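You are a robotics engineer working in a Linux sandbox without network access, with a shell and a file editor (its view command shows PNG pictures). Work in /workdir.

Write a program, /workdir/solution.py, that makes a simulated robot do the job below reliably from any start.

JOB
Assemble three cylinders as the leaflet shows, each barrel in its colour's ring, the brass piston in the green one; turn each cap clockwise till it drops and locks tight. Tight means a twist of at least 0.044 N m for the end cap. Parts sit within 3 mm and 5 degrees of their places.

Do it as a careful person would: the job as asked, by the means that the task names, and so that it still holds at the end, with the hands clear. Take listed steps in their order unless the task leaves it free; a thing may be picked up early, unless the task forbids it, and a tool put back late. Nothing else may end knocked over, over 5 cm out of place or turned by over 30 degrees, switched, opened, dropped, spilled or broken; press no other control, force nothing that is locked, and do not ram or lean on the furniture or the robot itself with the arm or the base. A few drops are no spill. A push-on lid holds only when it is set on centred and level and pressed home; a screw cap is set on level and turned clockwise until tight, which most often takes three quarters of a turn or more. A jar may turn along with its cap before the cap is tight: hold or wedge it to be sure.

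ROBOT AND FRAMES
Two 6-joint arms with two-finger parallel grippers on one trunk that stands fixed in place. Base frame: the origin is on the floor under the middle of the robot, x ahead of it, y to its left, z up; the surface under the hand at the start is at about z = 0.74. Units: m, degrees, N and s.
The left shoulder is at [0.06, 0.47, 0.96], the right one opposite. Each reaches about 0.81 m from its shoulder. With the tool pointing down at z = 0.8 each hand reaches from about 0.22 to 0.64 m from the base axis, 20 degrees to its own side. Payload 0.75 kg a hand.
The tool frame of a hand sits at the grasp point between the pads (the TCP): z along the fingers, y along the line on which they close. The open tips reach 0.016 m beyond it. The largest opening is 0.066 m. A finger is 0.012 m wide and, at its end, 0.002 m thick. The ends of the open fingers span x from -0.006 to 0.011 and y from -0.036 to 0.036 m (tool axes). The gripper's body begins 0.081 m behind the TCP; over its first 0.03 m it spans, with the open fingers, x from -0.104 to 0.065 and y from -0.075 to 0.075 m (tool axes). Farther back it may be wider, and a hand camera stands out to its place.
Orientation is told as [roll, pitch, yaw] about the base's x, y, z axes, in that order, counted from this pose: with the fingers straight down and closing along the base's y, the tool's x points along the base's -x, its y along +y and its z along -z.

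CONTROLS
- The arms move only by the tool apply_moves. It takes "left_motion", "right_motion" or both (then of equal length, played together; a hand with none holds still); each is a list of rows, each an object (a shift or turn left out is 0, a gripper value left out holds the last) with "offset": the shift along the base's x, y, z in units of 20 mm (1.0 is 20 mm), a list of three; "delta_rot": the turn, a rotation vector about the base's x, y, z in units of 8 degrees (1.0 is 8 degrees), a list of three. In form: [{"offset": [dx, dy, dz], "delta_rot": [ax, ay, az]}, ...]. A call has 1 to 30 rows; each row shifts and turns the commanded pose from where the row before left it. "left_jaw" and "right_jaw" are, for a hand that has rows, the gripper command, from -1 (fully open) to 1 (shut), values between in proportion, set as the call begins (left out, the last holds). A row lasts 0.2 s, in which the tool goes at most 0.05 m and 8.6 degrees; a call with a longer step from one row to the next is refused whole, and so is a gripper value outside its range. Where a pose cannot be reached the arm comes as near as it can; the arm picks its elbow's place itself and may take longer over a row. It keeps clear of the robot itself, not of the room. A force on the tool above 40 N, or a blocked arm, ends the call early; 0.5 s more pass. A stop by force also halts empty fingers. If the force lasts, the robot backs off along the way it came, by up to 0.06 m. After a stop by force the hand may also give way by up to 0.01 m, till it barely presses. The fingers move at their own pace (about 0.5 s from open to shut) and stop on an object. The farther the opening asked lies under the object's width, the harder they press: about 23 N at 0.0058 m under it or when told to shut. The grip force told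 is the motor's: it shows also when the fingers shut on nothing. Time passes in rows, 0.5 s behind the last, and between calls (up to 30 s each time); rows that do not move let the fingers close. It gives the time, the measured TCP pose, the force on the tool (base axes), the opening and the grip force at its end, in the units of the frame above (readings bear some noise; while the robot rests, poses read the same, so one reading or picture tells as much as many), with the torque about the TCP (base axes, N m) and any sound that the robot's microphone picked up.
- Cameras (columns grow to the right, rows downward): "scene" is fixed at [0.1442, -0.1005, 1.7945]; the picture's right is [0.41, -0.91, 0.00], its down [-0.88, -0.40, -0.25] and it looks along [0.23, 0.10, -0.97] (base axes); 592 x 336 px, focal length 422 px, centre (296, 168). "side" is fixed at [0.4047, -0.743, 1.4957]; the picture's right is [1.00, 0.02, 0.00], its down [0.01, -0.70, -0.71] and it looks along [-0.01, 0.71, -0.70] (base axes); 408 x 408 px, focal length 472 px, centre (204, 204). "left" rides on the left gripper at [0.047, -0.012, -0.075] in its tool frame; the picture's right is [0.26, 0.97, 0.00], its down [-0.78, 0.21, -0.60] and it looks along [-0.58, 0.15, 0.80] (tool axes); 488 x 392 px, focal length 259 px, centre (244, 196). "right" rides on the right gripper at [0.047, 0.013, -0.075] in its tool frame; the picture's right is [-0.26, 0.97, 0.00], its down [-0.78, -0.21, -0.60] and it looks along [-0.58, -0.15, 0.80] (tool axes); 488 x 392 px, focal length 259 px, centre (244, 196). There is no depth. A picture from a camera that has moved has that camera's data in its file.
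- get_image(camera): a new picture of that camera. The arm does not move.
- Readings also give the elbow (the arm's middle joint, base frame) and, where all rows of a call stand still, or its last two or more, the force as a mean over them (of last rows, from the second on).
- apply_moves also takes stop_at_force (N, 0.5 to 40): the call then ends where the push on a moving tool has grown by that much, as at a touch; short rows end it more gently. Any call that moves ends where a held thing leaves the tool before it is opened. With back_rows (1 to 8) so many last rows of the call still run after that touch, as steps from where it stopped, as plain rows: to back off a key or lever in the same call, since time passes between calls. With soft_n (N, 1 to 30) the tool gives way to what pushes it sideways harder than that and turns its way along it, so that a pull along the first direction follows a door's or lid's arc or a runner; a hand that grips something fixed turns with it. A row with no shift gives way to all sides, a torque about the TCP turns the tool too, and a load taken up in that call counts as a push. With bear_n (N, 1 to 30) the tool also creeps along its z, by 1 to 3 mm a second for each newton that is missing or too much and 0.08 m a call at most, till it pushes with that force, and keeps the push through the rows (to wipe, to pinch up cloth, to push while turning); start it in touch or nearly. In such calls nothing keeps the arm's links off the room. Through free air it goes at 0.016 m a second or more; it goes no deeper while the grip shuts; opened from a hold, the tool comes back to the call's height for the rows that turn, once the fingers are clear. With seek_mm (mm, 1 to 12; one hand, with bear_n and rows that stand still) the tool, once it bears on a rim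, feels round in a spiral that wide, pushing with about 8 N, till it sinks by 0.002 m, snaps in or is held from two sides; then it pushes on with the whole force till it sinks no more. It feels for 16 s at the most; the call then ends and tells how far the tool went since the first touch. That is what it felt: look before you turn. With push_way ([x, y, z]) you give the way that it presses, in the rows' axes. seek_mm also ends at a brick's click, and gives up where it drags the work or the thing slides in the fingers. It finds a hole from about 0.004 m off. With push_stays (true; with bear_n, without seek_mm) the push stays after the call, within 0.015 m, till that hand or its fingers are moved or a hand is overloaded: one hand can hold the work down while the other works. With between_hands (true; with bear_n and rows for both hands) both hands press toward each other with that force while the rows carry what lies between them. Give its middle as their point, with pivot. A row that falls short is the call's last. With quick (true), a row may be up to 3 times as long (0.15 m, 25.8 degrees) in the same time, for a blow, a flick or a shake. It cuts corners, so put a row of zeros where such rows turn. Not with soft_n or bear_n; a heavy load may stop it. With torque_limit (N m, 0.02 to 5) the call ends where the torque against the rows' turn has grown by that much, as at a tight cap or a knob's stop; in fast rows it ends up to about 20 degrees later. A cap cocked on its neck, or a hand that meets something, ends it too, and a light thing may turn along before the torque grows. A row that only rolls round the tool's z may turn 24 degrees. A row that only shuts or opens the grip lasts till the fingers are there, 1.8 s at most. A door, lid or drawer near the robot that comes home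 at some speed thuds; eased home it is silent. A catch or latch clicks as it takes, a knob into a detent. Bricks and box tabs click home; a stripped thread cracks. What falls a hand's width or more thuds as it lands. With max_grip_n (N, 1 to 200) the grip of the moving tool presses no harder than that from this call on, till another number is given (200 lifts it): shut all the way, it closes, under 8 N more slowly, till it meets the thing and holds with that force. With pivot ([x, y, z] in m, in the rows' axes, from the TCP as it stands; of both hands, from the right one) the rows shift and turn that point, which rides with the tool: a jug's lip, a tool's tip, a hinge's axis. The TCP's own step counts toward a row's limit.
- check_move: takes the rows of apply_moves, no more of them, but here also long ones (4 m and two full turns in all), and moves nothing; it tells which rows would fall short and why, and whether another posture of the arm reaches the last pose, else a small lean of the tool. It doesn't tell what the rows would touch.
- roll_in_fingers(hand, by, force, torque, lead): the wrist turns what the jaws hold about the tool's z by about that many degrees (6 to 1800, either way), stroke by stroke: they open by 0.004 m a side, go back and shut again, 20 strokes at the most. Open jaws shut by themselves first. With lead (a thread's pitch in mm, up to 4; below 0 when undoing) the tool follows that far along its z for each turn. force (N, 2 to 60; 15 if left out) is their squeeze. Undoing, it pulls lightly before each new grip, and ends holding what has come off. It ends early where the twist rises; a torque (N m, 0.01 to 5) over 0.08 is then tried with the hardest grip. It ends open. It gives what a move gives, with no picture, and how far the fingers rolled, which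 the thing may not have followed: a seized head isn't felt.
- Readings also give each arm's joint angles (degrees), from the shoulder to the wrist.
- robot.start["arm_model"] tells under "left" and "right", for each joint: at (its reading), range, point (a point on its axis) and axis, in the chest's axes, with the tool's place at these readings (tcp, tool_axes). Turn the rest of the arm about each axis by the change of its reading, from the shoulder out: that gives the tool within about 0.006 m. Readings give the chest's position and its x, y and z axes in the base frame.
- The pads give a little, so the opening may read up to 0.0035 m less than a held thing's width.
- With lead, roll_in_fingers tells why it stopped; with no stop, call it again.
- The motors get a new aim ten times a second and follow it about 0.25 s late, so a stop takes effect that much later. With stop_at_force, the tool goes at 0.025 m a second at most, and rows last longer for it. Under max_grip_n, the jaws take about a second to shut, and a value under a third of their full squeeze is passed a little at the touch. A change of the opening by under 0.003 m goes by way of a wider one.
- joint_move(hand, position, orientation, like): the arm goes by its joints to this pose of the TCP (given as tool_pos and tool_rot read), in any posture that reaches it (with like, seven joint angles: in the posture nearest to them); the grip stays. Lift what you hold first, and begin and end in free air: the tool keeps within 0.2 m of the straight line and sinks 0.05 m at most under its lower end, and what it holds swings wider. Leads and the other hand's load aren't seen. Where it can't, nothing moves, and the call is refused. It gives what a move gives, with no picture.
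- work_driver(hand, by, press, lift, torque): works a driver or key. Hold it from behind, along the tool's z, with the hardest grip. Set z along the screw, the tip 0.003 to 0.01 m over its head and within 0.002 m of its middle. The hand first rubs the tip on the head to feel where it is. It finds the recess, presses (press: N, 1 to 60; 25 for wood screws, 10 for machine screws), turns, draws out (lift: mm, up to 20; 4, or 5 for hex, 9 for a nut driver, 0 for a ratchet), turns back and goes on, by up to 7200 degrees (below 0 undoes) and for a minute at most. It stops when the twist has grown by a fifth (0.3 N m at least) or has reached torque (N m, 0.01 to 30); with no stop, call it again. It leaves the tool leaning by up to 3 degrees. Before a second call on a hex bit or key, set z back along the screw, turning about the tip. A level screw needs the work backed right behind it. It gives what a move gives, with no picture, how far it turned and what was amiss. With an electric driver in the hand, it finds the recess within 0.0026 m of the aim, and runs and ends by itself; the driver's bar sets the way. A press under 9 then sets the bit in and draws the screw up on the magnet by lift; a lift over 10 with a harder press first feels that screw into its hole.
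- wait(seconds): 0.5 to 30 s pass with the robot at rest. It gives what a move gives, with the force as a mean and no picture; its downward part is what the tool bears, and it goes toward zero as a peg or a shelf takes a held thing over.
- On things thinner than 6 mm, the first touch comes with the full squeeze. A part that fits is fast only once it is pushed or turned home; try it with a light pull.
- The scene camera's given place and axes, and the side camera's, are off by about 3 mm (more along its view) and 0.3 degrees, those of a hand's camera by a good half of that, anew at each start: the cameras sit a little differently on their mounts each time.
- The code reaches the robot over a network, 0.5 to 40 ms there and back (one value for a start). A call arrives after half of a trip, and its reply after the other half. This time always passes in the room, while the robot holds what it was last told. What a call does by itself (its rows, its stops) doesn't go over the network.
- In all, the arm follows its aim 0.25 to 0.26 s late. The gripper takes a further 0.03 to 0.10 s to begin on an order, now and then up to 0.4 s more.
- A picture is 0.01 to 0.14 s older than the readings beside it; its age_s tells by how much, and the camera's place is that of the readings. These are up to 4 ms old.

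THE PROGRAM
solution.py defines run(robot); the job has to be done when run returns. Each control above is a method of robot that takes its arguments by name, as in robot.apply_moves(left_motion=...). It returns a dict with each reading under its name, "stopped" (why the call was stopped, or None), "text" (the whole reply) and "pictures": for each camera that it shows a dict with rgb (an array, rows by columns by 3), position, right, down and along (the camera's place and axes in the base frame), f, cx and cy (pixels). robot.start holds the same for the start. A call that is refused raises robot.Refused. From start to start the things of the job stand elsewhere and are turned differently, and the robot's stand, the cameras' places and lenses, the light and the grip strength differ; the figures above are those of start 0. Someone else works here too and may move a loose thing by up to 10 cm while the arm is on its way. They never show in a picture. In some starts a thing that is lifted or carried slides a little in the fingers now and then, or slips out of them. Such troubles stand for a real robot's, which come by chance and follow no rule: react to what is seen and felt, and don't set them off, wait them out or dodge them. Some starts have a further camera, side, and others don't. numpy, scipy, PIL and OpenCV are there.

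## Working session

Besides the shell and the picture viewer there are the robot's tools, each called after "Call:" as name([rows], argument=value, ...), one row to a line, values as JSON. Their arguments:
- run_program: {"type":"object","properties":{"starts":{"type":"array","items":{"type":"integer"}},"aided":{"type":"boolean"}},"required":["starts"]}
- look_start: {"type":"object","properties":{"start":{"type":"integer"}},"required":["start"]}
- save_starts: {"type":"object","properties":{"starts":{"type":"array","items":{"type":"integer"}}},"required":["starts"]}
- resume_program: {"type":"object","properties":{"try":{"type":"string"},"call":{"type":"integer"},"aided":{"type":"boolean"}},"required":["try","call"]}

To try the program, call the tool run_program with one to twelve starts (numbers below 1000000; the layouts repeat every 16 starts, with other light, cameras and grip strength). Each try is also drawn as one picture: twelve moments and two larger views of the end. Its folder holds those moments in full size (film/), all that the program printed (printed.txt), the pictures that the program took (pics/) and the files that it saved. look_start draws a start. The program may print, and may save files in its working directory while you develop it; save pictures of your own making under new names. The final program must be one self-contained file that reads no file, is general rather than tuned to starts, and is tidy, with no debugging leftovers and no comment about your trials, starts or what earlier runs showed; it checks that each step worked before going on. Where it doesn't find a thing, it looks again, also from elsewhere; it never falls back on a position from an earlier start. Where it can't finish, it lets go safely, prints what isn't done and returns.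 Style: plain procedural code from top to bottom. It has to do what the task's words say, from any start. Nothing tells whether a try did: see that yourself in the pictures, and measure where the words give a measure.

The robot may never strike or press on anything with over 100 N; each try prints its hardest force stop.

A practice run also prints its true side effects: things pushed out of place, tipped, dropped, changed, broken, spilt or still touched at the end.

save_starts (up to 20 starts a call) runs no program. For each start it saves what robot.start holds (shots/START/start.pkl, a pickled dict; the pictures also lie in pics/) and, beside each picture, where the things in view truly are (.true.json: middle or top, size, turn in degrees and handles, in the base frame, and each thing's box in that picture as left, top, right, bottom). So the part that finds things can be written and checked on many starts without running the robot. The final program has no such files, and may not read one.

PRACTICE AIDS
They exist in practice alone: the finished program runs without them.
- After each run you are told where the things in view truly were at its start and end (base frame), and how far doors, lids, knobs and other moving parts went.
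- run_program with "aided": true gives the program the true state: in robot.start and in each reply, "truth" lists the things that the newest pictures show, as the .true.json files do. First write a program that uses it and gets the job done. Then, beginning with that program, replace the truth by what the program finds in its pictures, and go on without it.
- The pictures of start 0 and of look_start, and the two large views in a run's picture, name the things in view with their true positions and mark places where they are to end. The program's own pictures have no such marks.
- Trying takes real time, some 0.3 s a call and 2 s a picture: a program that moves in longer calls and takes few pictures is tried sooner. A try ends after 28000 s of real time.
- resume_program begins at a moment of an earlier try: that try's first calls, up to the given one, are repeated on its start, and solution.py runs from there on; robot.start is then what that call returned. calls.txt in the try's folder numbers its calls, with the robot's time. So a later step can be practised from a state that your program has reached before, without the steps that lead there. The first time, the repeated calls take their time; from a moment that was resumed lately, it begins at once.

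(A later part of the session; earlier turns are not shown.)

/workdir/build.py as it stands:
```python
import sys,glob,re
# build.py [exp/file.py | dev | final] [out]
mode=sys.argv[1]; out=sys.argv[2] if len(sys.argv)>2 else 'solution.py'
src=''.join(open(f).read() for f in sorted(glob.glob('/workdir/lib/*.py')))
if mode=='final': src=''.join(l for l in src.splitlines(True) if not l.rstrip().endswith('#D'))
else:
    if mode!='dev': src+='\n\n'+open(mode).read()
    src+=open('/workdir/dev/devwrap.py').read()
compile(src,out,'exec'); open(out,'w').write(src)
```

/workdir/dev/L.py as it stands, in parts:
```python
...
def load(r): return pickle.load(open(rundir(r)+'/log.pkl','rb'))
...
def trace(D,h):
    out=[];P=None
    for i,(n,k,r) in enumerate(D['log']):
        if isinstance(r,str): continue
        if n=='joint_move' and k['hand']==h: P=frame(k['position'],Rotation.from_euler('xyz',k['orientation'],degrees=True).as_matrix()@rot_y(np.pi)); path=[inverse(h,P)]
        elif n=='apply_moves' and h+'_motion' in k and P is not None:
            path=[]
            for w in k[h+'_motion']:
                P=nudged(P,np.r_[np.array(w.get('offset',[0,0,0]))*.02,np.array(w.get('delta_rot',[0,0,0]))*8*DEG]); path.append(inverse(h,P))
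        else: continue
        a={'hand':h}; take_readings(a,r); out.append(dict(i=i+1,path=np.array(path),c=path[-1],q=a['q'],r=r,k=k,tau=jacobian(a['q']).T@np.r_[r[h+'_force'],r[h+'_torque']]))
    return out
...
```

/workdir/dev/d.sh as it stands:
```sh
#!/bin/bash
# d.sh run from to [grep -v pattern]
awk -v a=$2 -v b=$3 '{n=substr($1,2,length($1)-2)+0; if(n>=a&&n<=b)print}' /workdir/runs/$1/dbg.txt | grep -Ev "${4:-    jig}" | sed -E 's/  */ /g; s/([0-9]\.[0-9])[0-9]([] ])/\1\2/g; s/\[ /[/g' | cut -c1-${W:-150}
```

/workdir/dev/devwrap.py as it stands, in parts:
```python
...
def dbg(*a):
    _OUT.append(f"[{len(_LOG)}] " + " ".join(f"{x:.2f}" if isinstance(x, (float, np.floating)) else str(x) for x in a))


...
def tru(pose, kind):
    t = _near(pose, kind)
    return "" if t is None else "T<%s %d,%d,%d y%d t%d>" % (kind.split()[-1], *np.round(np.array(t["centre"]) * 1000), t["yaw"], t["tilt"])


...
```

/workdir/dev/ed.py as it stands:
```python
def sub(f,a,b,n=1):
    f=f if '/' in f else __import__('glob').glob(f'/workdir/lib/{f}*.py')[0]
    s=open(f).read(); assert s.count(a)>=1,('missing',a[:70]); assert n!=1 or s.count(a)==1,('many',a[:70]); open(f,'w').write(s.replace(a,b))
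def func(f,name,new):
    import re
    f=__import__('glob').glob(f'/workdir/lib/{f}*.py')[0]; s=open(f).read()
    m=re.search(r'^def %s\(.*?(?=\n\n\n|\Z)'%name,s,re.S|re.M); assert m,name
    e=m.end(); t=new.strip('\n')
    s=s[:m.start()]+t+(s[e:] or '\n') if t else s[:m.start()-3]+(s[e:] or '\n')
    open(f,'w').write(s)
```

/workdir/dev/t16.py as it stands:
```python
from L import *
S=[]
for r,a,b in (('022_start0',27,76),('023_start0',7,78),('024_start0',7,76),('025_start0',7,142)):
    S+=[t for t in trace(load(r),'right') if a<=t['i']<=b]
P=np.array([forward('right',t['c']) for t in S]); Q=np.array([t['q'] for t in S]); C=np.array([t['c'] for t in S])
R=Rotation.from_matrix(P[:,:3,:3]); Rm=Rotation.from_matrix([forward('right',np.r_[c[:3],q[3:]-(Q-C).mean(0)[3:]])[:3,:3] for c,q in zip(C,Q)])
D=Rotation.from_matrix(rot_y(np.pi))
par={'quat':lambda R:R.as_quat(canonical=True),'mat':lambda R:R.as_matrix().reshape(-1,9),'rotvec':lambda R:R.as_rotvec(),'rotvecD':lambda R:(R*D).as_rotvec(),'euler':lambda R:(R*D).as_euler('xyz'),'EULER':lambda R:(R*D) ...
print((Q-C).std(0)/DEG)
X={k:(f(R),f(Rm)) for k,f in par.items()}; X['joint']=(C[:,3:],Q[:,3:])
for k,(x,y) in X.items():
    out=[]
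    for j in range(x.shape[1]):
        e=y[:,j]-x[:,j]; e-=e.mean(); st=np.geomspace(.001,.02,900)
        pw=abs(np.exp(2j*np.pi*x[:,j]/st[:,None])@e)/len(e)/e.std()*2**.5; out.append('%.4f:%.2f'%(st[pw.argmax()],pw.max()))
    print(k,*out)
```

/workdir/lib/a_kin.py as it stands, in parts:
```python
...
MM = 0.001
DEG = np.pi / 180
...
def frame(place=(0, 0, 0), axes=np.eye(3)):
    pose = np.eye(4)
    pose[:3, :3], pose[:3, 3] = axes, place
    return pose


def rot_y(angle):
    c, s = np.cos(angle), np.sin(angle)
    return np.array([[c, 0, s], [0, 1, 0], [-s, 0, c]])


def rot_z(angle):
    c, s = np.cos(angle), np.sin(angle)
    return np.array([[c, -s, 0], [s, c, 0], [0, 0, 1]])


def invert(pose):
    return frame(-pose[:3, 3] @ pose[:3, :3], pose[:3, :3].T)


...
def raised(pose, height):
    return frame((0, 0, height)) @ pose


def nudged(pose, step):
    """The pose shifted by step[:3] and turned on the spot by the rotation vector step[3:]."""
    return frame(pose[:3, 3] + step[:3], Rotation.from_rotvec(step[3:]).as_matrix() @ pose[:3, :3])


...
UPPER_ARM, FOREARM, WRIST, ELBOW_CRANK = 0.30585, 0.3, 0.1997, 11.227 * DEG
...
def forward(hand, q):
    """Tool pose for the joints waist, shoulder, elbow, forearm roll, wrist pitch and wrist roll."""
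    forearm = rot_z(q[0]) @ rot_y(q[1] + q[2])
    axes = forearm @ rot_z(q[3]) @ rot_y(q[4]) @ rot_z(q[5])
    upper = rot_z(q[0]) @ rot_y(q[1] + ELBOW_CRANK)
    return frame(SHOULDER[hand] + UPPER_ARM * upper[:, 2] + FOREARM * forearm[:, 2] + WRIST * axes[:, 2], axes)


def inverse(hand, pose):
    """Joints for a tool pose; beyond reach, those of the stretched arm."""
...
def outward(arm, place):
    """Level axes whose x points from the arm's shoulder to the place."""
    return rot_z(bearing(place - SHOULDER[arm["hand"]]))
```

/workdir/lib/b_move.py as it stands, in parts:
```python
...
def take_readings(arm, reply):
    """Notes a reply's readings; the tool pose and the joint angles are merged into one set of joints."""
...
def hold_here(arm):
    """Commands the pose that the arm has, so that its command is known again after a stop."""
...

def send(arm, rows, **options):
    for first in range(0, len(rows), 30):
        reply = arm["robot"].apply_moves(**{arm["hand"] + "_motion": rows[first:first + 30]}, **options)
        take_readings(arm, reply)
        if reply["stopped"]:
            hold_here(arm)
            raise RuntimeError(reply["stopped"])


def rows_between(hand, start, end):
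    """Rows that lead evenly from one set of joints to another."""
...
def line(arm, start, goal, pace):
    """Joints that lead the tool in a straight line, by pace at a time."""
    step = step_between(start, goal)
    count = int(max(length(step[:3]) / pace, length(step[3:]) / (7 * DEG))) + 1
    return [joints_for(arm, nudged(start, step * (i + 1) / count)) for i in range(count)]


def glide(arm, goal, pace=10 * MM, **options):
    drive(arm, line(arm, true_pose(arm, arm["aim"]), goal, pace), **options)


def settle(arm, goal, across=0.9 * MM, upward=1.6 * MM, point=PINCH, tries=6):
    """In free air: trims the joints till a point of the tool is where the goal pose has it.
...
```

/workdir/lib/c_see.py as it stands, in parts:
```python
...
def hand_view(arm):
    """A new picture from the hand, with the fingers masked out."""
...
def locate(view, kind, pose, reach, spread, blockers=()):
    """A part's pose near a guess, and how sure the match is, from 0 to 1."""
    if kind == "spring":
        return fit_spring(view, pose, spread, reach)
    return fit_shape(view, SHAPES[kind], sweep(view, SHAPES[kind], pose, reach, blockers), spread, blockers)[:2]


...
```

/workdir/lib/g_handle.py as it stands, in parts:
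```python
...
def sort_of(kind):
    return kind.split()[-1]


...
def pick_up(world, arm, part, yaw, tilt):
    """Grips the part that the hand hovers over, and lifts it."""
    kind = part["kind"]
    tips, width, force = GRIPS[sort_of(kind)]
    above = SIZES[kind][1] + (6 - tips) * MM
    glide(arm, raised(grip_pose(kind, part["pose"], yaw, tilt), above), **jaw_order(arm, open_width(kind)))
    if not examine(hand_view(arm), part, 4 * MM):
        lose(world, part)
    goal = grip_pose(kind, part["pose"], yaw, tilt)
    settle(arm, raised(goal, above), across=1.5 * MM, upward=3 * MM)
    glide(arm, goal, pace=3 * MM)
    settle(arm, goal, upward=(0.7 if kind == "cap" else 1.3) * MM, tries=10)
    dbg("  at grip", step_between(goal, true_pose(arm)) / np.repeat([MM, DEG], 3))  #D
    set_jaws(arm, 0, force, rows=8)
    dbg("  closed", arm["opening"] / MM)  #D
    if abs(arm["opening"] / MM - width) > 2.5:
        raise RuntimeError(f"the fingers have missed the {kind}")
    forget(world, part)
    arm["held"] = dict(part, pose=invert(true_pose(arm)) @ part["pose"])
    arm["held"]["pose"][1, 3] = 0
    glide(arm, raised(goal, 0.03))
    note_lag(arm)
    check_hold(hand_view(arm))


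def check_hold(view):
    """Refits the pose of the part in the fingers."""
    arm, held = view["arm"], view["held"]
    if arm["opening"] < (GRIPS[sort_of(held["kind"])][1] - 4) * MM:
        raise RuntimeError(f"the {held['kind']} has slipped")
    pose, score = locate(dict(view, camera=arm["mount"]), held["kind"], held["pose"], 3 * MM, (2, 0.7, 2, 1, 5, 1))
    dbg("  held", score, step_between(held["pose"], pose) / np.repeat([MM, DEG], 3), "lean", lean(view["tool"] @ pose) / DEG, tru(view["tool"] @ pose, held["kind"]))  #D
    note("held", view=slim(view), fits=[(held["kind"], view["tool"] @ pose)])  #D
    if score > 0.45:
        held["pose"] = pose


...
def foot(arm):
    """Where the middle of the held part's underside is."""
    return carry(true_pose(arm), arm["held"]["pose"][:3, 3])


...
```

```bash
cd /workdir/dev; python3 - <<'E'
from ed import *
func('b','send','''def send(arm, rows, **options):
    for first in range(0, len(rows), 30):
        reply = arm["robot"].apply_moves(**{arm["hand"] + "_motion": rows[first:first + 30]}, **options)
        take_readings(arm, reply)
        if reply["stopped"]:
            hold_here(arm)
            if any(rows):
                raise RuntimeError(reply["stopped"])
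    return reply
''')
sub('g','''    pose, score = locate(dict(view, camera=arm["mount"]), held["kind"], held["pose"], 3 * MM, (2, 0.7, 2, 1, 5, 1))
''','''    pose, score = locate(dict(view, camera=arm["mount"]), held["kind"], held["gripped"], 3 * MM, (1.5, 0.7, 0.7, 1, 4, 1))
''')
sub('g','''    arm["held"]["pose"][1, 3] = 0
''','''    arm["held"]["pose"][1, 3] = 0
    arm["held"]["gripped"] = arm["held"]["pose"]
''')
E
cd ..; cat > exp/x.py <<'E'
STEPS=[('white barrel','white'),('red piston','white'),('spring','white'),('cap','white')]
_rng=np.random.default_rng(1)
def lead_in(arm, mouth, aside):
    held = arm["held"]; sort = sort_of(held["kind"])
    place, axes = mouth[:3, 3], outward(arm, mouth[:3, 3])
    where = lambda: (foot(arm) - place) @ axes / MM
    for i,(bear,r) in enumerate(((3,1.5),(8,1.5),(3,1.5),(8,1.5),(5,0))):
        t=_rng.uniform(0,6.28); start=frame(np.array([r*np.cos(t),r*np.sin(t),3])*MM)@mouth@invert(held['pose'])
        glide(arm,raised(start,.008),pace=4*MM); check_hold(hand_view(arm))
        start=frame(np.array([r*np.cos(t),r*np.sin(t),3])*MM)@mouth@invert(held['pose'])
        glide(arm,start,pace=2*MM); settle(arm,start,across=1*MM,upward=2*MM,point=held['pose'][:3,3]); w=where(); t0=arm['reply']['time_s']
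        rep=send(arm,[{}]*4,bear_n=bear,seek_mm=3,push_way=[0,0,-1])
        dbg('SEEK',sort,bear,w,where(),rep['time_s']-t0,tru(mouth,held['kind']),rep['text'].split('time_s')[0],rep['text'].split('chest axes')[1].split('\n',1)[1:])
        if not rep['stopped']: hold_here(arm)
    return where()[2]<-2
E
python3 build.py exp/x.py
```

```text
(no output)
```

Call:
run_program(starts=[0], aided=true)

```text
start 0: the program ran to its end; ended at 580 s after 236 calls; force stops 1, the hardest at 56 N; side effects: w spring white is still touched; picture: runs/026_start0/film.png
truly, at the start (base frame, m): wide-bore barrel middle [0.414, 0.263, 0.752], turned 66.0 degrees; large piston middle [0.331, -0.089, 0.751], turned -131.0 degrees; coil spring middle [0.522, -0.215, 0.748], turned 28.0 degrees; narrow-bore barrel middle [0.373, 0.155, 0.752], turned 6.0 degrees; small piston middle [0.389, -0.115, 0.751], turned -68.0 degrees; coil spring middle [0.65, -0.359, 0.748], turned 99.0 degrees; wide-bore barrel middle [0.388, 0.06, 0.752], turned 67.0 degrees; large piston middle [0.544, -0.128, 0.751], turned 85.0 degrees; coil spring middle [0.563, -0.186, 0.748], turned -47.0 degrees; end cap middle [0.398, -0.223, 0.764], turned -102.0 degrees; end cap middle [0.386, -0.28, 0.764], turned -67.0 degrees; end cap middle [0.374, -0.337, 0.764], turned -32.0 degrees; red tape gun middle [0.459, 0.419, 0.769], turned 10.0 degrees; cap stand middle [0.386, -0.28, 0.752], turned -102.0 degrees
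truly, at the end (base frame, m): wide-bore barrel middle [0.414, 0.263, 0.752], turned 66.0 degrees; large piston middle [0.47, -0.159, 0.767], turned -117.0 degrees; coil spring middle [0.522, -0.215, 0.748], turned 28.0 degrees; narrow-bore barrel middle [0.373, 0.155, 0.752], turned 6.0 degrees; small piston middle [0.389, -0.115, 0.751], turned -68.0 degrees; coil spring middle [0.65, -0.359, 0.748], turned 99.0 degrees; wide-bore barrel middle [0.47, -0.16, 0.766], turned 45.0 degrees; large piston middle [0.544, -0.128, 0.751], turned 85.0 degrees; coil spring middle [0.343, -0.434, 1.063], turned 76.0 degrees; end cap middle [0.398, -0.223, 0.764], turned -102.0 degrees; end cap middle [0.386, -0.28, 0.764], turned -67.0 degrees; end cap middle [0.374, -0.337, 0.764], turned -32.0 degrees; red tape gun middle [0.459, 0.419, 0.769], turned 10.0 degrees; black lead middle [0.378, -0.575, 0.743]; cap stand middle [0.386, -0.28, 0.752], turned -102.0 degrees; brown carton back bottom flap middle [0.359, 0.685, 0.751], turned to 0.0 degrees (shut 90.0, open 0.0)
truly, parts that move: brown carton right wall turns from 90 (shut) to 0 (open) degrees: 2 at the start, 2 to 2 on the way, 2 at the end; brown carton back bottom flap turns from 90 (shut) to 0 (open) degrees: 0 at the start, 0 to 0 on the way, 0 at the end; brown carton back wall turns from 90 (shut) to 0 (open) degrees: 178 at the start, 178 to 178 on the way, 178 at the end; brown carton right bottom flap turns from 90 (shut) to 0 (open) degrees: -0 at the start, -0 to -0 on the way, -0 at the end
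Stopped: stopped in row 5 (right hand): the force on the tool passed its limit at 56 N (the readings are from after the stop); the commanded pose is now the measured one
Not done: the spring for the white ring
Not done: the cap for the white ring
calls 236 real 371 cpu 21
```

```bash
cd /workdir; W=330 dev/d.sh 026_start0 40 900 '    jig|axis|examine|at grip|held|STOPPED' | head -70
```

```text
[40] PARTS cap 371,-336 0.9 | cap 382,-278 0.9 | cap 394,-221 0.8 | red piston 543,-124 0.9 | red piston 326,-86 0.9 | spring 238,84 0.4 | spring 247,206 0.4 | spring 236,140 0.4 | spring 369,170 0.4 | spring 375,40 0.4 | spring 662,129 0.4 | spring 240,-75 0.5 | spring 240,-244 0.5 | spring 239,-144 0.5 | spring 160,-291 0.4 | 
[40] STEP white barrel white
[40] plan white barrel [383.1 63.9 739.9] right tilt -20.0 yaw 260.0 cost 0.0 True
[52] closed 38.40
[69] SEEK barrel 3 [0.2 0.5 2.1] [5.8 -0.6 0.6] 18.4 T<barrel 474,-157,774 y49 t4> []
[87] SEEK barrel 3 [0.1 -0.1 0.9] [5.2 -1.1 0.8] 18.1 T<barrel 474,-158,774 y49 t2> []
[104] SEEK barrel 5 [1.0 0.9 2.9] [6.9 -0.5 0.7 ] 18.3 T<barrel 475,-156,774 y47 t3> []
[113] SEEK barrel 3 [-0.1 1. 3.3] [0.2 -0.6 -6.9] 18.3 T<barrel 471,-160,767 y48 t1> []
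[119] SEEK barrel 8 [-1.0 -1.2 2.0] [-0.0 0.1 -7.2] 17.9 T<barrel 469,-160,767 y43 t1> []
[124] SEEK barrel 3 [-0.4 0.6 4.0] [0.4 0.4 -7.2] 18.4 T<barrel 470,-160,767 y47 t1> []
[129] SEEK barrel 8 [-1.9 1.1 2.0] [0.6 0.4 -6.9] 17.9 T<barrel 469,-160,767 y46 t1> []
[135] SEEK barrel 5 [0.1 0.3 2.7 ] [-0.2 -0.4 -6.8] 17.7 T<barrel 469,-161,767 y46 t1> []
[140] SEATED white barrel white 0.9 [-0.0 0.2 0.0] T<barrel 470,-160,766 y46 t0>
[140] STEP red piston white
[140] plan red piston [325.9 -89.0 739.8] right tilt -20.0 yaw 60.0 cost 1.5 True
[146] closed 6.60
[165] SEEK piston 8 [-2.0 0.9 1.5 ] [2.6 1.0 -0.3] 17.9 T<piston 471,-157,788 y-94 t4> []
[190] SEATED red piston white 0.8 [-0.5 0.0 -0. ] T<piston 469,-160,767 y-92 t0>
[190] STEP spring white
[190] plan spring [561.3 -183.1 740.1] right tilt -20.0 yaw 230.0 cost 0.0 True
[201] closed 15.10
[218] SEEK spring 3 [-2.3 -1.2 1.9] [2.7 -0.7 -9.6] 17.9 T<spring 471,-158,774 y-57 t2> []
[230] SEEK spring 8 [-2.9 6.9 -0.5] [2.9 1.3 -9.6 ] 18.7 T<spring 470,-158,774 y-71 t6> []
[231] REFUSED joint_move it found no way there; nothing moved
[231] TROUBLE it found no way there; nothing moved
[231] set down [320. -152. 740.]
```

```bash
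cd /workdir; W=300 dev/d.sh 026_start0 55 900 '    jig|axis|examine|at grip|STOPPED|STEP|plan' | grep -v 'held.*barrel' | sed 's/the commanded pose is now the measured one//; s/stopped in row//' | head -50; cd dev; python3 - <<'E'
from L import *
D=load('026_start0')
for i in (68,112): print(D['log'][i][2]['text'][-420:]); print([k for k in D['log'][i][2]])
E
```

```text
[69] SEEK barrel 3 [0.2 0.5 2.1] [5.8 -0.6 0.6] 18.4 T<barrel 474,-157,774 y49 t4> []
[77] SEEK barrel 8 [0.3 -1.5 3.8] [0.7 0.0 -7.3] 8.9 T<barrel 470,-160,767 y48 t0> [' 4 (right hand): it sank and bears again, or is held from two sides; ']
[87] SEEK barrel 3 [0.1 -0.1 0.9] [5.2 -1.1 0.8] 18.1 T<barrel 474,-158,774 y49 t2> []
[94] SEEK barrel 8 [0.9 -0.7 3.0] [0.3 -0.3 -7.1] 7.1 T<barrel 470,-160,767 y48 t1> [' 4 (right hand): it sank and bears again, or is held from two sides; ']
[104] SEEK barrel 5 [1.0 0.9 2.9] [6.9 -0.5 0.7 ] 18.3 T<barrel 475,-156,774 y47 t3> []
[113] SEEK barrel 3 [-0.1 1. 3.3] [0.2 -0.6 -6.9] 18.3 T<barrel 471,-160,767 y48 t1> []
[119] SEEK barrel 8 [-1.0 -1.2 2.0] [-0.0 0.1 -7.2] 17.9 T<barrel 469,-160,767 y43 t1> []
[124] SEEK barrel 3 [-0.4 0.6 4.0] [0.4 0.4 -7.2] 18.4 T<barrel 470,-160,767 y47 t1> []
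[129] SEEK barrel 8 [-1.9 1.1 2.0] [0.6 0.4 -6.9] 17.9 T<barrel 469,-160,767 y46 t1> []
[135] SEEK barrel 5 [0.1 0.3 2.7 ] [-0.2 -0.4 -6.8] 17.7 T<barrel 469,-161,767 y46 t1> []
[140] SEATED white barrel white 0.9 [-0.0 0.2 0.0] T<barrel 470,-160,766 y46 t0>
[146] closed 6.60
[148] held 0.8 [0.0 -0.5 0.1 0.2 0.0 0.1 ] lean 0.3 T<piston 331,-89,777 y-132 t1>
[151] held 0.9 [-0.1 0.3 -0.0 -0.3 0.4 -0.1] lean 0.2 T<piston 470,-158,815 y-91 t0>
[153] held 0.7 [-0.0 -0.2 -0.0 0.3 -0.4 0.1] lean 0.4 T<piston 470,-159,799 y-91 t0>
[155] held 0.9 [-0.0 -0.1 0.1 -0.2 -1. -0.1 ] lean 0.8 T<piston 469,-161,797 y-91 t0>
[160] SEEK piston 3 [-0.6 -0.3 1.6] [1.2 -0.0 -15.9] 7.5 T<piston 471,-159,772 y-91 t1> [' 4 (right hand): it sank and bears again, or is held from two sides; ']
[162] held 0.9 [0.0 0.0 -0.0 0.1 1.5 0.0] lean 1.8 T<piston 467,-162,796 y-91 t2>
[165] SEEK piston 8 [-2.0 0.9 1.5 ] [2.6 1.0 -0.3] 17.9 T<piston 471,-157,788 y-94 t4> []
[168] held 0.5 [1. 0.1 0.0 -0.2 0.9 -0.1 ] lean 0.9 T<piston 470,-160,802 y-95 t3>
[175] SEEK piston 3 [0.5 0.5 1.8] [-1.7 -1.3 -16.3] 12.2 T<piston 469,-162,771 y-95 t6> [' 4 (right hand): it sank and bears again, or is held from two sides; ']
[177] held 0.7 [-0.5 -0.0 -0. 0.0 -1.3 0.0] lean 1.1 T<piston 470,-160,795 y-95 t4>
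[181] SEEK piston 8 [-0.1 -0.9 3.5] [-2.6 -1.2 -12.9] 10.2 T<piston 468,-162,775 y-93 t4> [' 4 (right hand): it sank and bears again, or is held from two sides; ']
[183] held 0.4 [-0.2 -0.1 -0.0 0.1 -0.6 0.0] lean 0.5 T<piston 470,-160,800 y-95 t3>
[186] SEEK piston 5 [0.3 -0.8 3.2] [-0.6 -0.7 -16.5] 7.4 T<piston 470,-160,772 y-95 t2> [' 4 (right hand): it sank and bears again, or is held from two sides; ']
[190] SEATED red piston white 0.8 [-0.5 0.0 -0. ] T<piston 469,-160,767 y-92 t0>
[201] closed 15.10
[203] held 0.8 [0.3 0.1 -0.4 26.1 -0.0 -72.7] lean 0.8 T<spring 560,-188,771 y-47 t0>
[206] held 0.5 [-0.6 0.1 0.2 7.1 -1.8 -17.8] lean 2.1 T<spring 470,-162,809 y-41 t0>
[208] held 0.2 [1.0 0.1 0.4 -0.5 4. 0.0] lean 4.8 T<spring 472,-160,797 y-59 t3>
[210] held 0.3 [-0. -0.3 -0.1 -9.9 0.8 24.4] lean 4.3 T<spring 467,-159,794 y-53 t5>
[218] SEEK spring 3 [-2.3 -1.2 1.9] [2.7 -0.7 -9.6] 17.9 T<spring 471,-158,774 y-57 t2> []
[221] held 0.3 [-1.5 -0.8 1.3 -13.2 -2.0 29.9] lean 2.9 T<spring 467,-158,783 y-58 t2>
[230] SEEK spring 8 [-2.9 6.9 -0.5] [2.9 1.3 -9.6 ] 18.7 T<spring 470,-158,774 y-71 t6> []
[231] REFUSED joint_move it found no way there; nothing moved
[231] TROUBLE it found no way there; nothing moved
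[231] set down [320. -152. 740.]
que: [0.05, -0.09, 0.01]
right_grip_width: 0.0384
right_grip_force: 22.5
right_joint angles: [33.1, 34.4, 0.0, 97.8, 20.7, 28.8, 132.2]
right_elbow: [0.2435, -0.3493, 1.1739]
right joints allow a turn about the tool's z of: [40.0, -310.0]
the right tool went since the first touch: [-0.0007, -0.0012, -0.0002]
chest position: [-0.0, -0.0001, 0.9601]
chest axes: [[1.0, 0.0, 0.0001], [0.0, 1.0, 0.0], [-0.0001, 0.0, 1.0]]
['stopped', 'text', 'time_s', 'left_tool_pos', 'left_tool_rot', 'left_force', 'left_mean force', 'left_torque', 'left_grip_width', 'left_grip_force', 'left_joint angles', 'left_elbow', 'right_tool_pos', 'right_tool_rot', 'right_force', 'right_mean force', 'right_torque', 'right_grip_width', 'right_grip_force', 'right_joint angles', 'right_elbow', "right joints allow a turn about the tool's z of", 'the right tool went since the first touch', 'chest position', 'chest axes', 'truth', 'pictures']
e: [0.0, -0.09, -0.03]
right_grip_width: 0.0384
right_grip_force: 23.1
right_joint angles: [32.8, 35.7, 0.0, 96.4, 19.6, 31.6, 134.3]
right_elbow: [0.2484, -0.3482, 1.1713]
right joints allow a turn about the tool's z of: [40.0, -310.0]
the right tool went since the first touch: [0.0005, -0.0011, -0.0001]
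chest position: [-0.0001, -0.0001, 0.9601]
chest axes: [[1.0, 0.0, 0.0003], [0.0, 1.0, 0.0], [-0.0003, 0.0, 1.0]]
['stopped', 'text', 'time_s', 'left_tool_pos', 'left_tool_rot', 'left_force', 'left_mean force', 'left_torque', 'left_grip_width', 'left_grip_force', 'left_joint angles', 'left_elbow', 'right_tool_pos', 'right_tool_rot', 'right_force', 'right_mean force', 'right_torque', 'right_grip_width', 'right_grip_force', 'right_joint angles', 'right_elbow', "right joints allow a turn about the tool's z of", 'the right tool went since the first touch', 'chest position', 'chest axes', 'truth', 'pictures']
```

```bash
cd /workdir/dev; cat > t17.py <<'E'
from L import *
for r,h in (('021_start0','right'),('021_start5','right'),('021_start5','left'),('025_start0','right'),('024_start0','right')):
    T=trace(load(r),h)
    A=np.array([((t['c']-t['q'])-(p['c']-p['q']),p['tau']-t['tau'],t['c']-p['c']) for p,t in zip(T,T[1:]) if abs(t['c']-p['c']).max()<2*DEG and not t['r']['stopped'] and not p['r']['stopped']])
    K=(A[:,0]*A[:,1]).sum(0)/(A[:,0]**2).sum(0)
    print(r,h,len(A),'K',K,'corr',np.array([np.corrcoef(A[:,0,j],A[:,1,j])[0,1] for j in range(6)]))
T=trace(load('021_start0'),'right')
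f=lambda v:' '.join('%5.2f'%x for x in v)
for t in T:
    if t['i'] in (236,237,332,333,334,345,346,348,350,424,425,427,429,441,443,444,446,493,495,497,504,505,507): print(t['i'],'q',np.round(t['q']/DEG),'e',f((t['c']-t['q'])/DEG),'dir',np.sign(np.round((t['path'][-1]-t['path'][max(-4,-len(t['path']))])/DEG,1)).astype(int),'tau',f(-t['tau']))
E
python3 t17.py
```

```text
021_start0 right 307 K [20.01 32.27 77.17  6.51 46.03  1.04] corr [0.06 0.24 0.36 0.2  0.43 0.12]
021_start5 right 304 K [ 27.27  21.3  -24.36   2.79  21.34  -0.92] corr [ 0.09  0.12 -0.18  0.3   0.47 -0.19]
021_start5 left 193 K [-4.39 19.19 75.6   2.86 50.47  0.  ] corr [-0.02  0.19  0.32  0.09  0.44  0.  ]
025_start0 right 137 K [  58.7  -155.74  142.      4.15   40.96   -7.89] corr [ 0.05 -0.15  0.13  0.13  0.59 -0.33]
024_start0 right 119 K [249.75  32.82 -19.66   4.34  59.71  -6.04] corr [ 0.31  0.04 -0.03  0.09  0.66 -0.17]
236 q [ 45.  49.  54. -15.  66. -28.] e  0.19 -1.70  1.61 -0.33 -1.73  0.35 dir [ 1  1 -1 -1  1 -1] tau  0.35 -1.23 -2.18 -0.17 -1.49 -0.04
237 q [  58.   58.   45.  -27.   69. -106.] e  0.17 -1.04  0.40 -0.26 -0.77  0.24 dir [0 0 0 0 0 0] tau  0.64 -0.10 -1.14 -0.08 -1.26 -0.09
333 q [  61.   52.   59.  -10.   53. -157.] e  0.01 -0.84  0.30  0.13 -1.09 -0.06 dir [ 1  1 -1 -1 -1 -1] tau  0.60 -0.61 -1.52  0.06 -1.05 -0.02
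334 q [  61.   52.   59.  -10.   53. -157.] e -0.00 -0.88  0.41  0.05 -1.08  0.26 dir [0 0 0 0 0 0] tau  0.31 -0.56 -1.49 -0.01 -1.05 -0.03
345 q [  40.   30.   97.  -14.   33. -153.] e -0.06 -0.31  0.30  0.44 -0.51 -0.09 dir [ 0  1  1 -1 -1  1] tau  0.21  0.63  0.55  0.08  0.11  0.01
346 q [  40.   31.   97.  -13.   33. -154.] e -0.21 -0.39  0.10  0.43 -0.33 -0.18 dir [ 0  1  0  1  0 -1] tau  0.08  0.46  0.06 -0.01 -0.03 -0.03
348 q [  40.   33.   97.  -15.   31. -152.] e -0.11 -0.48  0.59 -0.07 -1.32  0.36 dir [ 0  1  1 -1 -1  1] tau -0.39  0.30  0.02 -0.07 -0.04 -0.00
350 q [  40.   34.   96.  -13.   32. -153.] e -0.41 -0.61 -0.18  0.82 -0.67 -0.71 dir [-1  1 -1  1  1 -1] tau -0.02 -0.22 -1.01 -0.05 -0.55 -0.01
424 q [  40.   32.   95.  -11.   37. -155.] e  0.10 -1.79  0.11  0.16 -0.90 -0.03 dir [ 0 -1 -1  1  1 -1] tau -0.51 -1.10 -0.60 -0.17 -0.03 -0.03
425 q [  45.   32.   97.  -33.   36. -114.] e  0.37 -0.67  0.65 -1.24 -0.99  1.77 dir [ 0  0 -1  0  0  0] tau  0.31  0.42  0.41  0.12  0.12  0.01
427 q [54. 50. 62. -1. 89.  2.] e  0.34 -0.68  0.28  0.36 -0.83  0.68 dir [ 0  0  1  0 -1  0] tau -0.26 -0.42 -1.51 -0.09 -1.11  0.04
429 q [54. 52. 62.  1. 86.  2.] e  0.40 -0.42  0.83  0.09 -1.12  0.03 dir [ 0  1  1  1 -1 -1] tau  0.19  1.09  0.82  0.15  0.13 -0.02
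441 q [54. 52. 62.  1. 88.  1.] e -0.02 -2.27  0.91 -0.03 -0.86  0.46 dir [-1 -1 -1  1  1  0] tau -0.29 -0.08  1.32 -0.06  1.28  0.03
443 q [  53.   51.   54.  -13.   59. -145.] e -0.04 -0.87  0.53 -0.25 -1.45  0.49 dir [0 0 0 0 0 0] tau -0.21 -0.27 -1.01 -0.23 -0.82 -0.09
444 q [  53.   52.   54.  -13.   58. -145.] e -0.04 -0.89  0.62 -0.30 -1.53  0.94 dir [0 0 0 0 0 0] tau  0.44 -0.41 -1.55  0.07 -1.26  0.05
446 q [  53.   53.   55.  -14.   56. -144.] e -0.03 -0.56  0.84 -0.07 -0.86  0.66 dir [ 0  1  1 -1 -1  1] tau  0.05  1.24  0.95  0.10  0.30  0.03
493 q [  54.   49.   64.  -21.   47. -137.] e  0.44 -2.30  1.13 -0.57 -1.47  1.05 dir [ 0  1 -1  0  0  0] tau -1.18 -0.17  1.21 -0.10  1.03  0.05
495 q [45. 53. 55.  4. 91. 12.] e -0.08 -0.77  0.99  0.14 -0.85  0.77 dir [ 0  0  1  0 -1  0] tau -0.38  0.61  0.42 -0.12  0.03  0.02
497 q [45. 56. 56.  4. 89. 12.] e -0.01 -0.87  1.59  0.08 -1.23 -0.03 dir [ 0  1  1  1 -1 -1] tau -0.12  0.44 -0.04 -0.02 -0.30 -0.02
504 q [36. 52. 54. 20. 75. 87.] e -0.23 -1.26  1.44  0.84 -1.47 -0.07 dir [0 0 0 0 0 0] tau -0.51  0.16 -0.26 -0.08 -0.37  0.05
505 q [36. 52. 54. 21. 74. 87.] e -0.17 -1.61  1.84  0.67 -1.47 -0.51 dir [0 0 0 0 0 0] tau -0.28  0.70  0.74 -0.16  0.33 -0.03
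507 q [35. 53. 56. 23. 73. 85.] e -0.23 -1.11  2.08  0.79 -1.67 -1.01 dir [-1  1  1  1 -1 -1] tau -0.08  0.38  0.04 -0.05 -0.16 -0.04
```

```bash
cd /workdir/dev; cat > plot.py <<'E'
import numpy as np, cv2
def plot(rows,names,out='/workdir/v/a.png',W=1400,H=95):
    ims=[]
    for ys,n in zip(rows,names):
        ys=np.atleast_2d(ys); lo,hi=np.percentile(ys,[.5,99.5]); im=np.full((H,W,3),255,np.uint8); Y=lambda y:(H-6-(y-lo)/(hi-lo+1e-9)*(H-12))
        cv2.line(im,(0,int(Y(0))),(W,int(Y(0))),(200,200,200)); cv2.line(im,(0,H-1),(W,H-1),(0,0,0))
        for y,c in zip(ys,[(200,0,0),(0,0,220),(0,150,0)]):
            cv2.polylines(im,[np.c_[np.linspace(0,W-1,len(y)),Y(y)].astype(np.int32)],False,c,1,cv2.LINE_AA)
        cv2.putText(im,f'{n} {lo:.2f}..{hi:.2f}',(4,13),0,.45,(0,100,0),1); ims.append(im)
    cv2.imwrite(out,np.vstack(ims))
E
rm -f ../v/a.png; python3 - <<'E'
from L import *
from plot import plot
T=[t for t in trace(load('021_start0'),'right') if t['i']<680]
E=np.array([(t['c']-t['q'])/DEG for t in T]); Q=np.array([t['q']/DEG for t in T])
def wr(q): P=forward('right',q); return P[:3,3]-WRIST*P[:3,2]
Wr=np.array([(wr(t['c'])-wr(t['q']))@rot_z(t['q'][0])/MM for t in T])
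plot([*E.T,E[:,1]+E[:,2]+E[:,4],Wr[:,0],Wr[:,2],Q[:,[2,3,4]].T],['e0','e1','e2','e3','e4','e5','pitch sum','wrist radial','wrist z','q2 q3 q4'])
E
```

```text
(no output)
```

View /workdir/v/a.png

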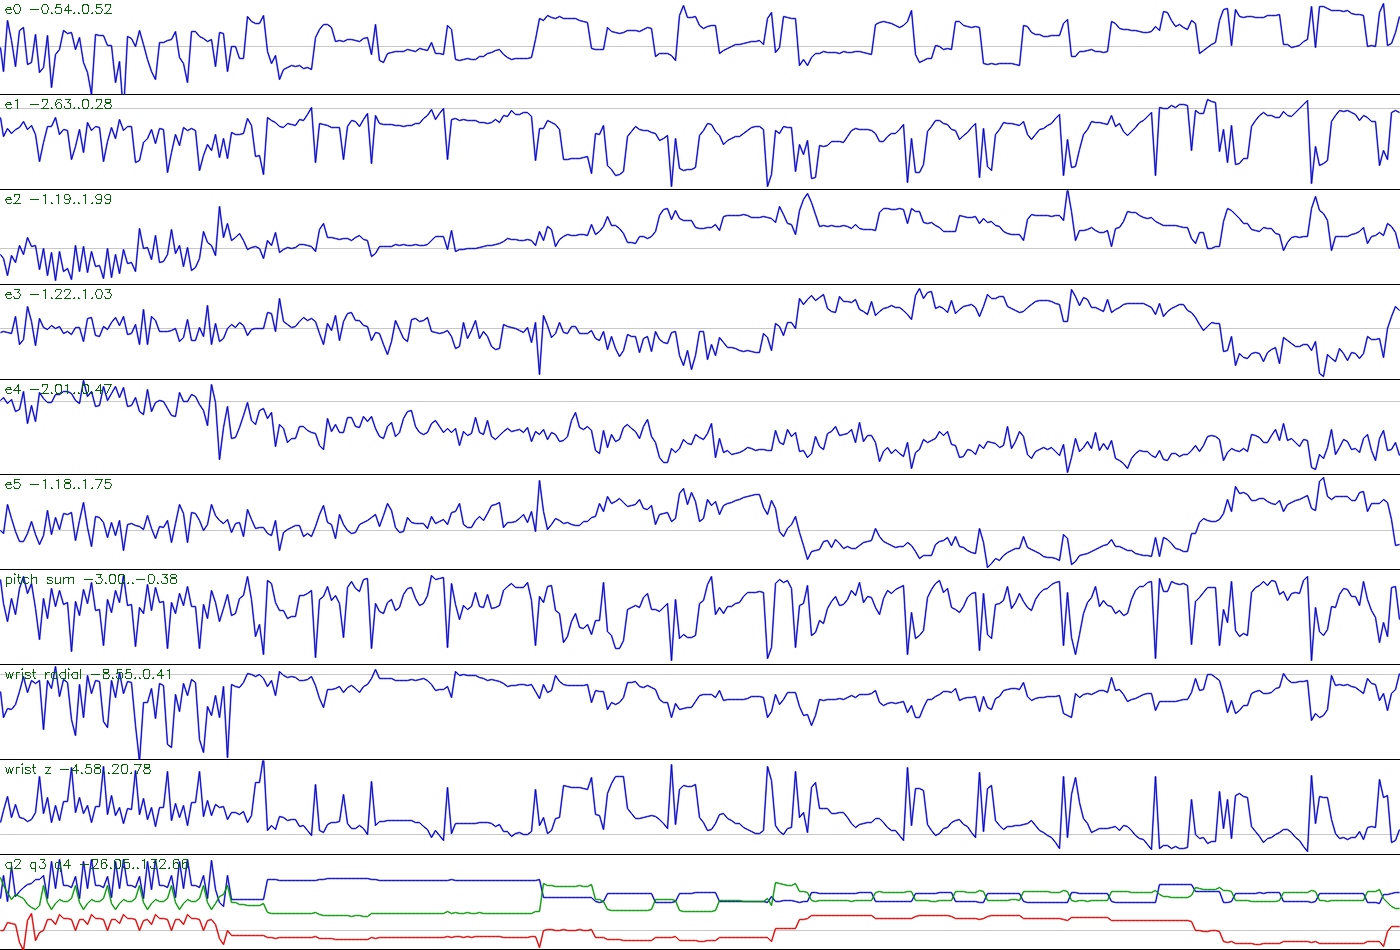

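```bash
cd /workdir/dev; cat > t18.py <<'E'
from L import *
def eul(P,da,dp):
    e=Rotation.from_matrix(P[:3,:3]@rot_y(np.pi)).as_euler('xyz',degrees=True)
    return frame(np.round(P[:3,3],dp),Rotation.from_euler('xyz',np.round(e,da),degrees=True).as_matrix()@rot_y(np.pi))
def tr(D,h,mode):
    out=[];P=None
    for i,(n,k,r) in enumerate(D['log'][:680]):
        if isinstance(r,str): continue
        if n=='joint_move' and k['hand']==h: P=frame(k['position'],Rotation.from_euler('xyz',k['orientation'],degrees=True).as_matrix()@rot_y(np.pi))
        elif n=='apply_moves' and h+'_motion' in k and P is not None:
            for w in k[h+'_motion']:
                o,d=np.array(w.get('offset',[0,0,0])),np.array(w.get('delta_rot',[0,0,0]))
                if mode[0]=='row': o,d=np.round(o,mode[1]),np.round(d,mode[1])
                P=nudged(P,np.r_[o*.02,d*8*DEG])
                if mode[0]=='poserow': P=eul(P,*mode[1:])
            if mode[0]=='posecall': P=eul(P,*mode[1:])
        else: continue
        a={'hand':h}; take_readings(a,r); out.append(inverse(h,P)-a['q'])
    return np.array(out)/DEG
for r in ('021_start0','025_start0'):
  D=load(r)
  for m in (('none',),('row',2),('row',3),('poserow',1,4),('poserow',2,4),('posecall',1,4),('posecall',1,3)):
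    E=tr(D,'right',m)[8:]; print(r,m,E.mean(0),E.std(0))
E
python3 t18.py
```

```text
021_start0 ('none',) [ 0.08 -0.87  0.54  0.05 -0.99  0.19] [0.23 0.66 0.61 0.49 0.55 0.68]
021_start0 ('row', 2) [-0.   -1.21 -0.08  1.25 -0.08 -2.92] [0.96 1.7  3.21 3.57 3.67 3.39]
021_start0 ('row', 3) [ 0.09 -0.75  0.29  0.04 -0.87  0.24] [0.22 0.65 0.53 0.43 0.5  0.59]
021_start0 ('poserow', 1, 4) [-0.02 -0.89 -0.59  0.33  0.23 -2.08] [0.25 0.76 0.94 0.65 1.05 1.36]
021_start0 ('poserow', 2, 4) [-0.04 -0.92 -0.44  0.23 -0.03 -0.16] [0.23 0.62 0.44 0.44 0.35 0.51]
021_start0 ('posecall', 1, 4) [ 0.08 -0.95  0.67  0.   -1.05 -0.03] [0.24 0.69 0.82 0.66 0.81 0.96]
021_start0 ('posecall', 1, 3) [ 0.5   0.48 -0.8  -0.14 -1.03  0.47] [0.29 2.3  2.75 0.89 1.06 1.2 ]
025_start0 ('none',) [ 0.05 -0.73 -0.43  0.29  0.07 -0.17] [0.12 0.13 0.1  0.21 0.24 0.22]
025_start0 ('row', 2) [-0.41 -0.07 -1.8   2.02  2.03 -1.09] [0.4  0.29 0.68 0.93 1.22 1.03]
025_start0 ('row', 3) [ 0.07 -0.67 -0.53  0.29  0.18 -0.14] [0.09 0.11 0.11 0.2  0.28 0.19]
025_start0 ('poserow', 1, 4) [-0.59 -0.87 -0.13  2.27 -0.56 -1.88] [0.43 0.19 0.27 1.36 0.48 1.52]
025_start0 ('poserow', 2, 4) [ 0.03 -0.59 -0.72  0.24  0.28 -0.23] [0.06 0.07 0.13 0.19 0.27 0.16]
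025_start0 ('posecall', 1, 4) [-0.11 -0.89 -0.09  0.56 -0.43  0.19] [0.11 0.22 0.29 0.26 0.49 0.32]
025_start0 ('posecall', 1, 3) [-0.69  0.08 -2.3   0.71  0.82 -0.44] [0.31 0.47 0.76 0.29 0.49 0.22]
```

```bash
cd /workdir/dev; cat > t18.py <<'E'
from L import *
Y=rot_y(np.pi)
def rq(R,kind,n):
    if kind=='euler': return Rotation.from_euler('xyz',np.round(Rotation.from_matrix(R@Y).as_euler('xyz',degrees=True),n),degrees=True).as_matrix()@Y
    if kind=='quat': return Rotation.from_quat(np.round(Rotation.from_matrix(R).as_quat(),n)).as_matrix()
    if kind=='mat': u,s,v=np.linalg.svd(np.round(R,n)); return u@v
    return R
def tr(D,h,mode):
    out=[];P=None
    for i,(n,k,r) in enumerate(D['log'][:680]):
        if isinstance(r,str): continue
        if n=='joint_move' and k['hand']==h: P=frame(k['position'],Rotation.from_euler('xyz',k['orientation'],degrees=True).as_matrix()@Y)
        elif n=='apply_moves' and h+'_motion' in k and P is not None:
            for w in k[h+'_motion']:
                o,d=np.array(w.get('offset',[0,0,0]))*.02,np.array(w.get('delta_rot',[0,0,0]))*8
                o=np.round(o,4)
                if mode[0]=='deg': d=np.round(d,mode[1])
                if mode[0]=='rad': d=np.round(d*DEG,mode[1])/DEG
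                P=nudged(P,np.r_[o,d*DEG]); P[:3,:3]=rq(P[:3,:3],*mode)
        else: continue
        if 'q'+h not in r: a={'hand':h}; take_readings(a,r); r['q'+h]=a['q']
        out.append(inverse(h,P)-r['q'+h])
    return np.array(out)/DEG
if __name__=='__main__':
  Ds=[load(r) for r in ('021_start0','025_start0','024_start0')]
  for m in (('none',0),('deg',1),('deg',2),('rad',3),('rad',4),('euler',2),('quat',4),('mat',4)):
    print(m,*[tr(D,'right',m)[8:].std(0) for D in Ds])
E
python3 t18.py
```

```text
('none', 0) [0.21 0.6  0.38 0.32 0.28 0.35] [0.06 0.06 0.13 0.2  0.27 0.15] [0.07 0.21 0.14 0.15 0.17 0.07]
('deg', 1) [0.41 0.89 1.24 1.39 1.37 1.45] [0.16 0.31 0.47 0.61 0.72 0.69] [0.05 0.22 0.42 0.22 0.71 0.82]
('deg', 2) [0.21 0.61 0.39 0.25 0.29 0.32] [0.05 0.1  0.1  0.2  0.23 0.13] [0.05 0.21 0.14 0.17 0.17 0.1 ]
('rad', 3) [0.32 0.67 0.73 0.94 0.77 1.09] [0.08 0.26 0.41 0.28 0.61 0.34] [0.08 0.19 0.37 0.33 0.66 0.33]
('rad', 4) [0.21 0.6  0.43 0.38 0.37 0.4 ] [0.06 0.06 0.14 0.21 0.28 0.17] [0.07 0.2  0.12 0.15 0.17 0.08]
('euler', 2) [0.23 0.62 0.44 0.44 0.35 0.51] [0.06 0.07 0.13 0.19 0.27 0.16] [0.07 0.22 0.16 0.16 0.19 0.08]
('quat', 4) [0.23 0.62 0.45 0.38 0.41 0.45] [0.06 0.07 0.13 0.2  0.26 0.19] [0.08 0.22 0.16 0.17 0.18 0.12]
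('mat', 4) [0.21 0.6  0.38 0.36 0.31 0.37] [0.06 0.06 0.15 0.2  0.28 0.15] [0.07 0.21 0.14 0.15 0.17 0.07]
```

```bash
cd /workdir/dev; python3 - <<'E'
from ed import *
sub('/workdir/dev/L.py',"np.r_[np.array(w.get('offset',[0,0,0]))*.02,np.array(w.get('delta_rot',[0,0,0]))*8*DEG]","np.r_[np.round(np.array(w.get('offset',[0,0,0]))*.02,4),np.round(np.array(w.get('delta_rot',[0,0,0]))*8,2)*DEG]")
E
python3 t16.py; rm -f ../v/a.png; python3 - <<'E'
from L import *
from plot import plot
T=[t for t in trace(load('021_start0'),'right') if t['i']<680]
E=np.array([(t['c']-t['q'])/DEG for t in T]); Q=np.array([t['q']/DEG for t in T])
T2=trace(load('025_start0'),'right')[4:]; C2=np.array([t['c']/DEG for t in T2]); Q2=np.array([t['q']/DEG for t in T2])
plot([*E.T,np.array([C2[:72,3],Q2[:72,3]]),np.array([C2[:72,4],Q2[:72,4]]),(C2-Q2)[:,3:5].T],['e0','e1','e2','e3','e4','e5','025 j3','025 j4','025 e3 e4'],H=90)
E
```

```text
[0.06 0.13 0.11 0.19 0.21 0.21]
quat 0.0131:0.38 0.0181:0.33 0.0072:0.17 0.0023:0.23
mat 0.0010:0.35 0.0015:0.44 0.0200:0.22 0.0012:0.33 0.0010:0.36 0.0031:0.30 0.0168:0.25 0.0013:0.32 0.0164:0.29
rotvec 0.0176:0.25 0.0031:0.34 0.0018:0.18
rotvecD 0.0012:0.23 0.0064:0.23 0.0013:0.33
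euler 0.0151:0.26 0.0172:0.24 0.0024:0.37
EULER 0.0038:0.31 0.0200:0.21 0.0025:0.36
joint 0.0018:0.29 0.0155:0.26 0.0067:0.47
```

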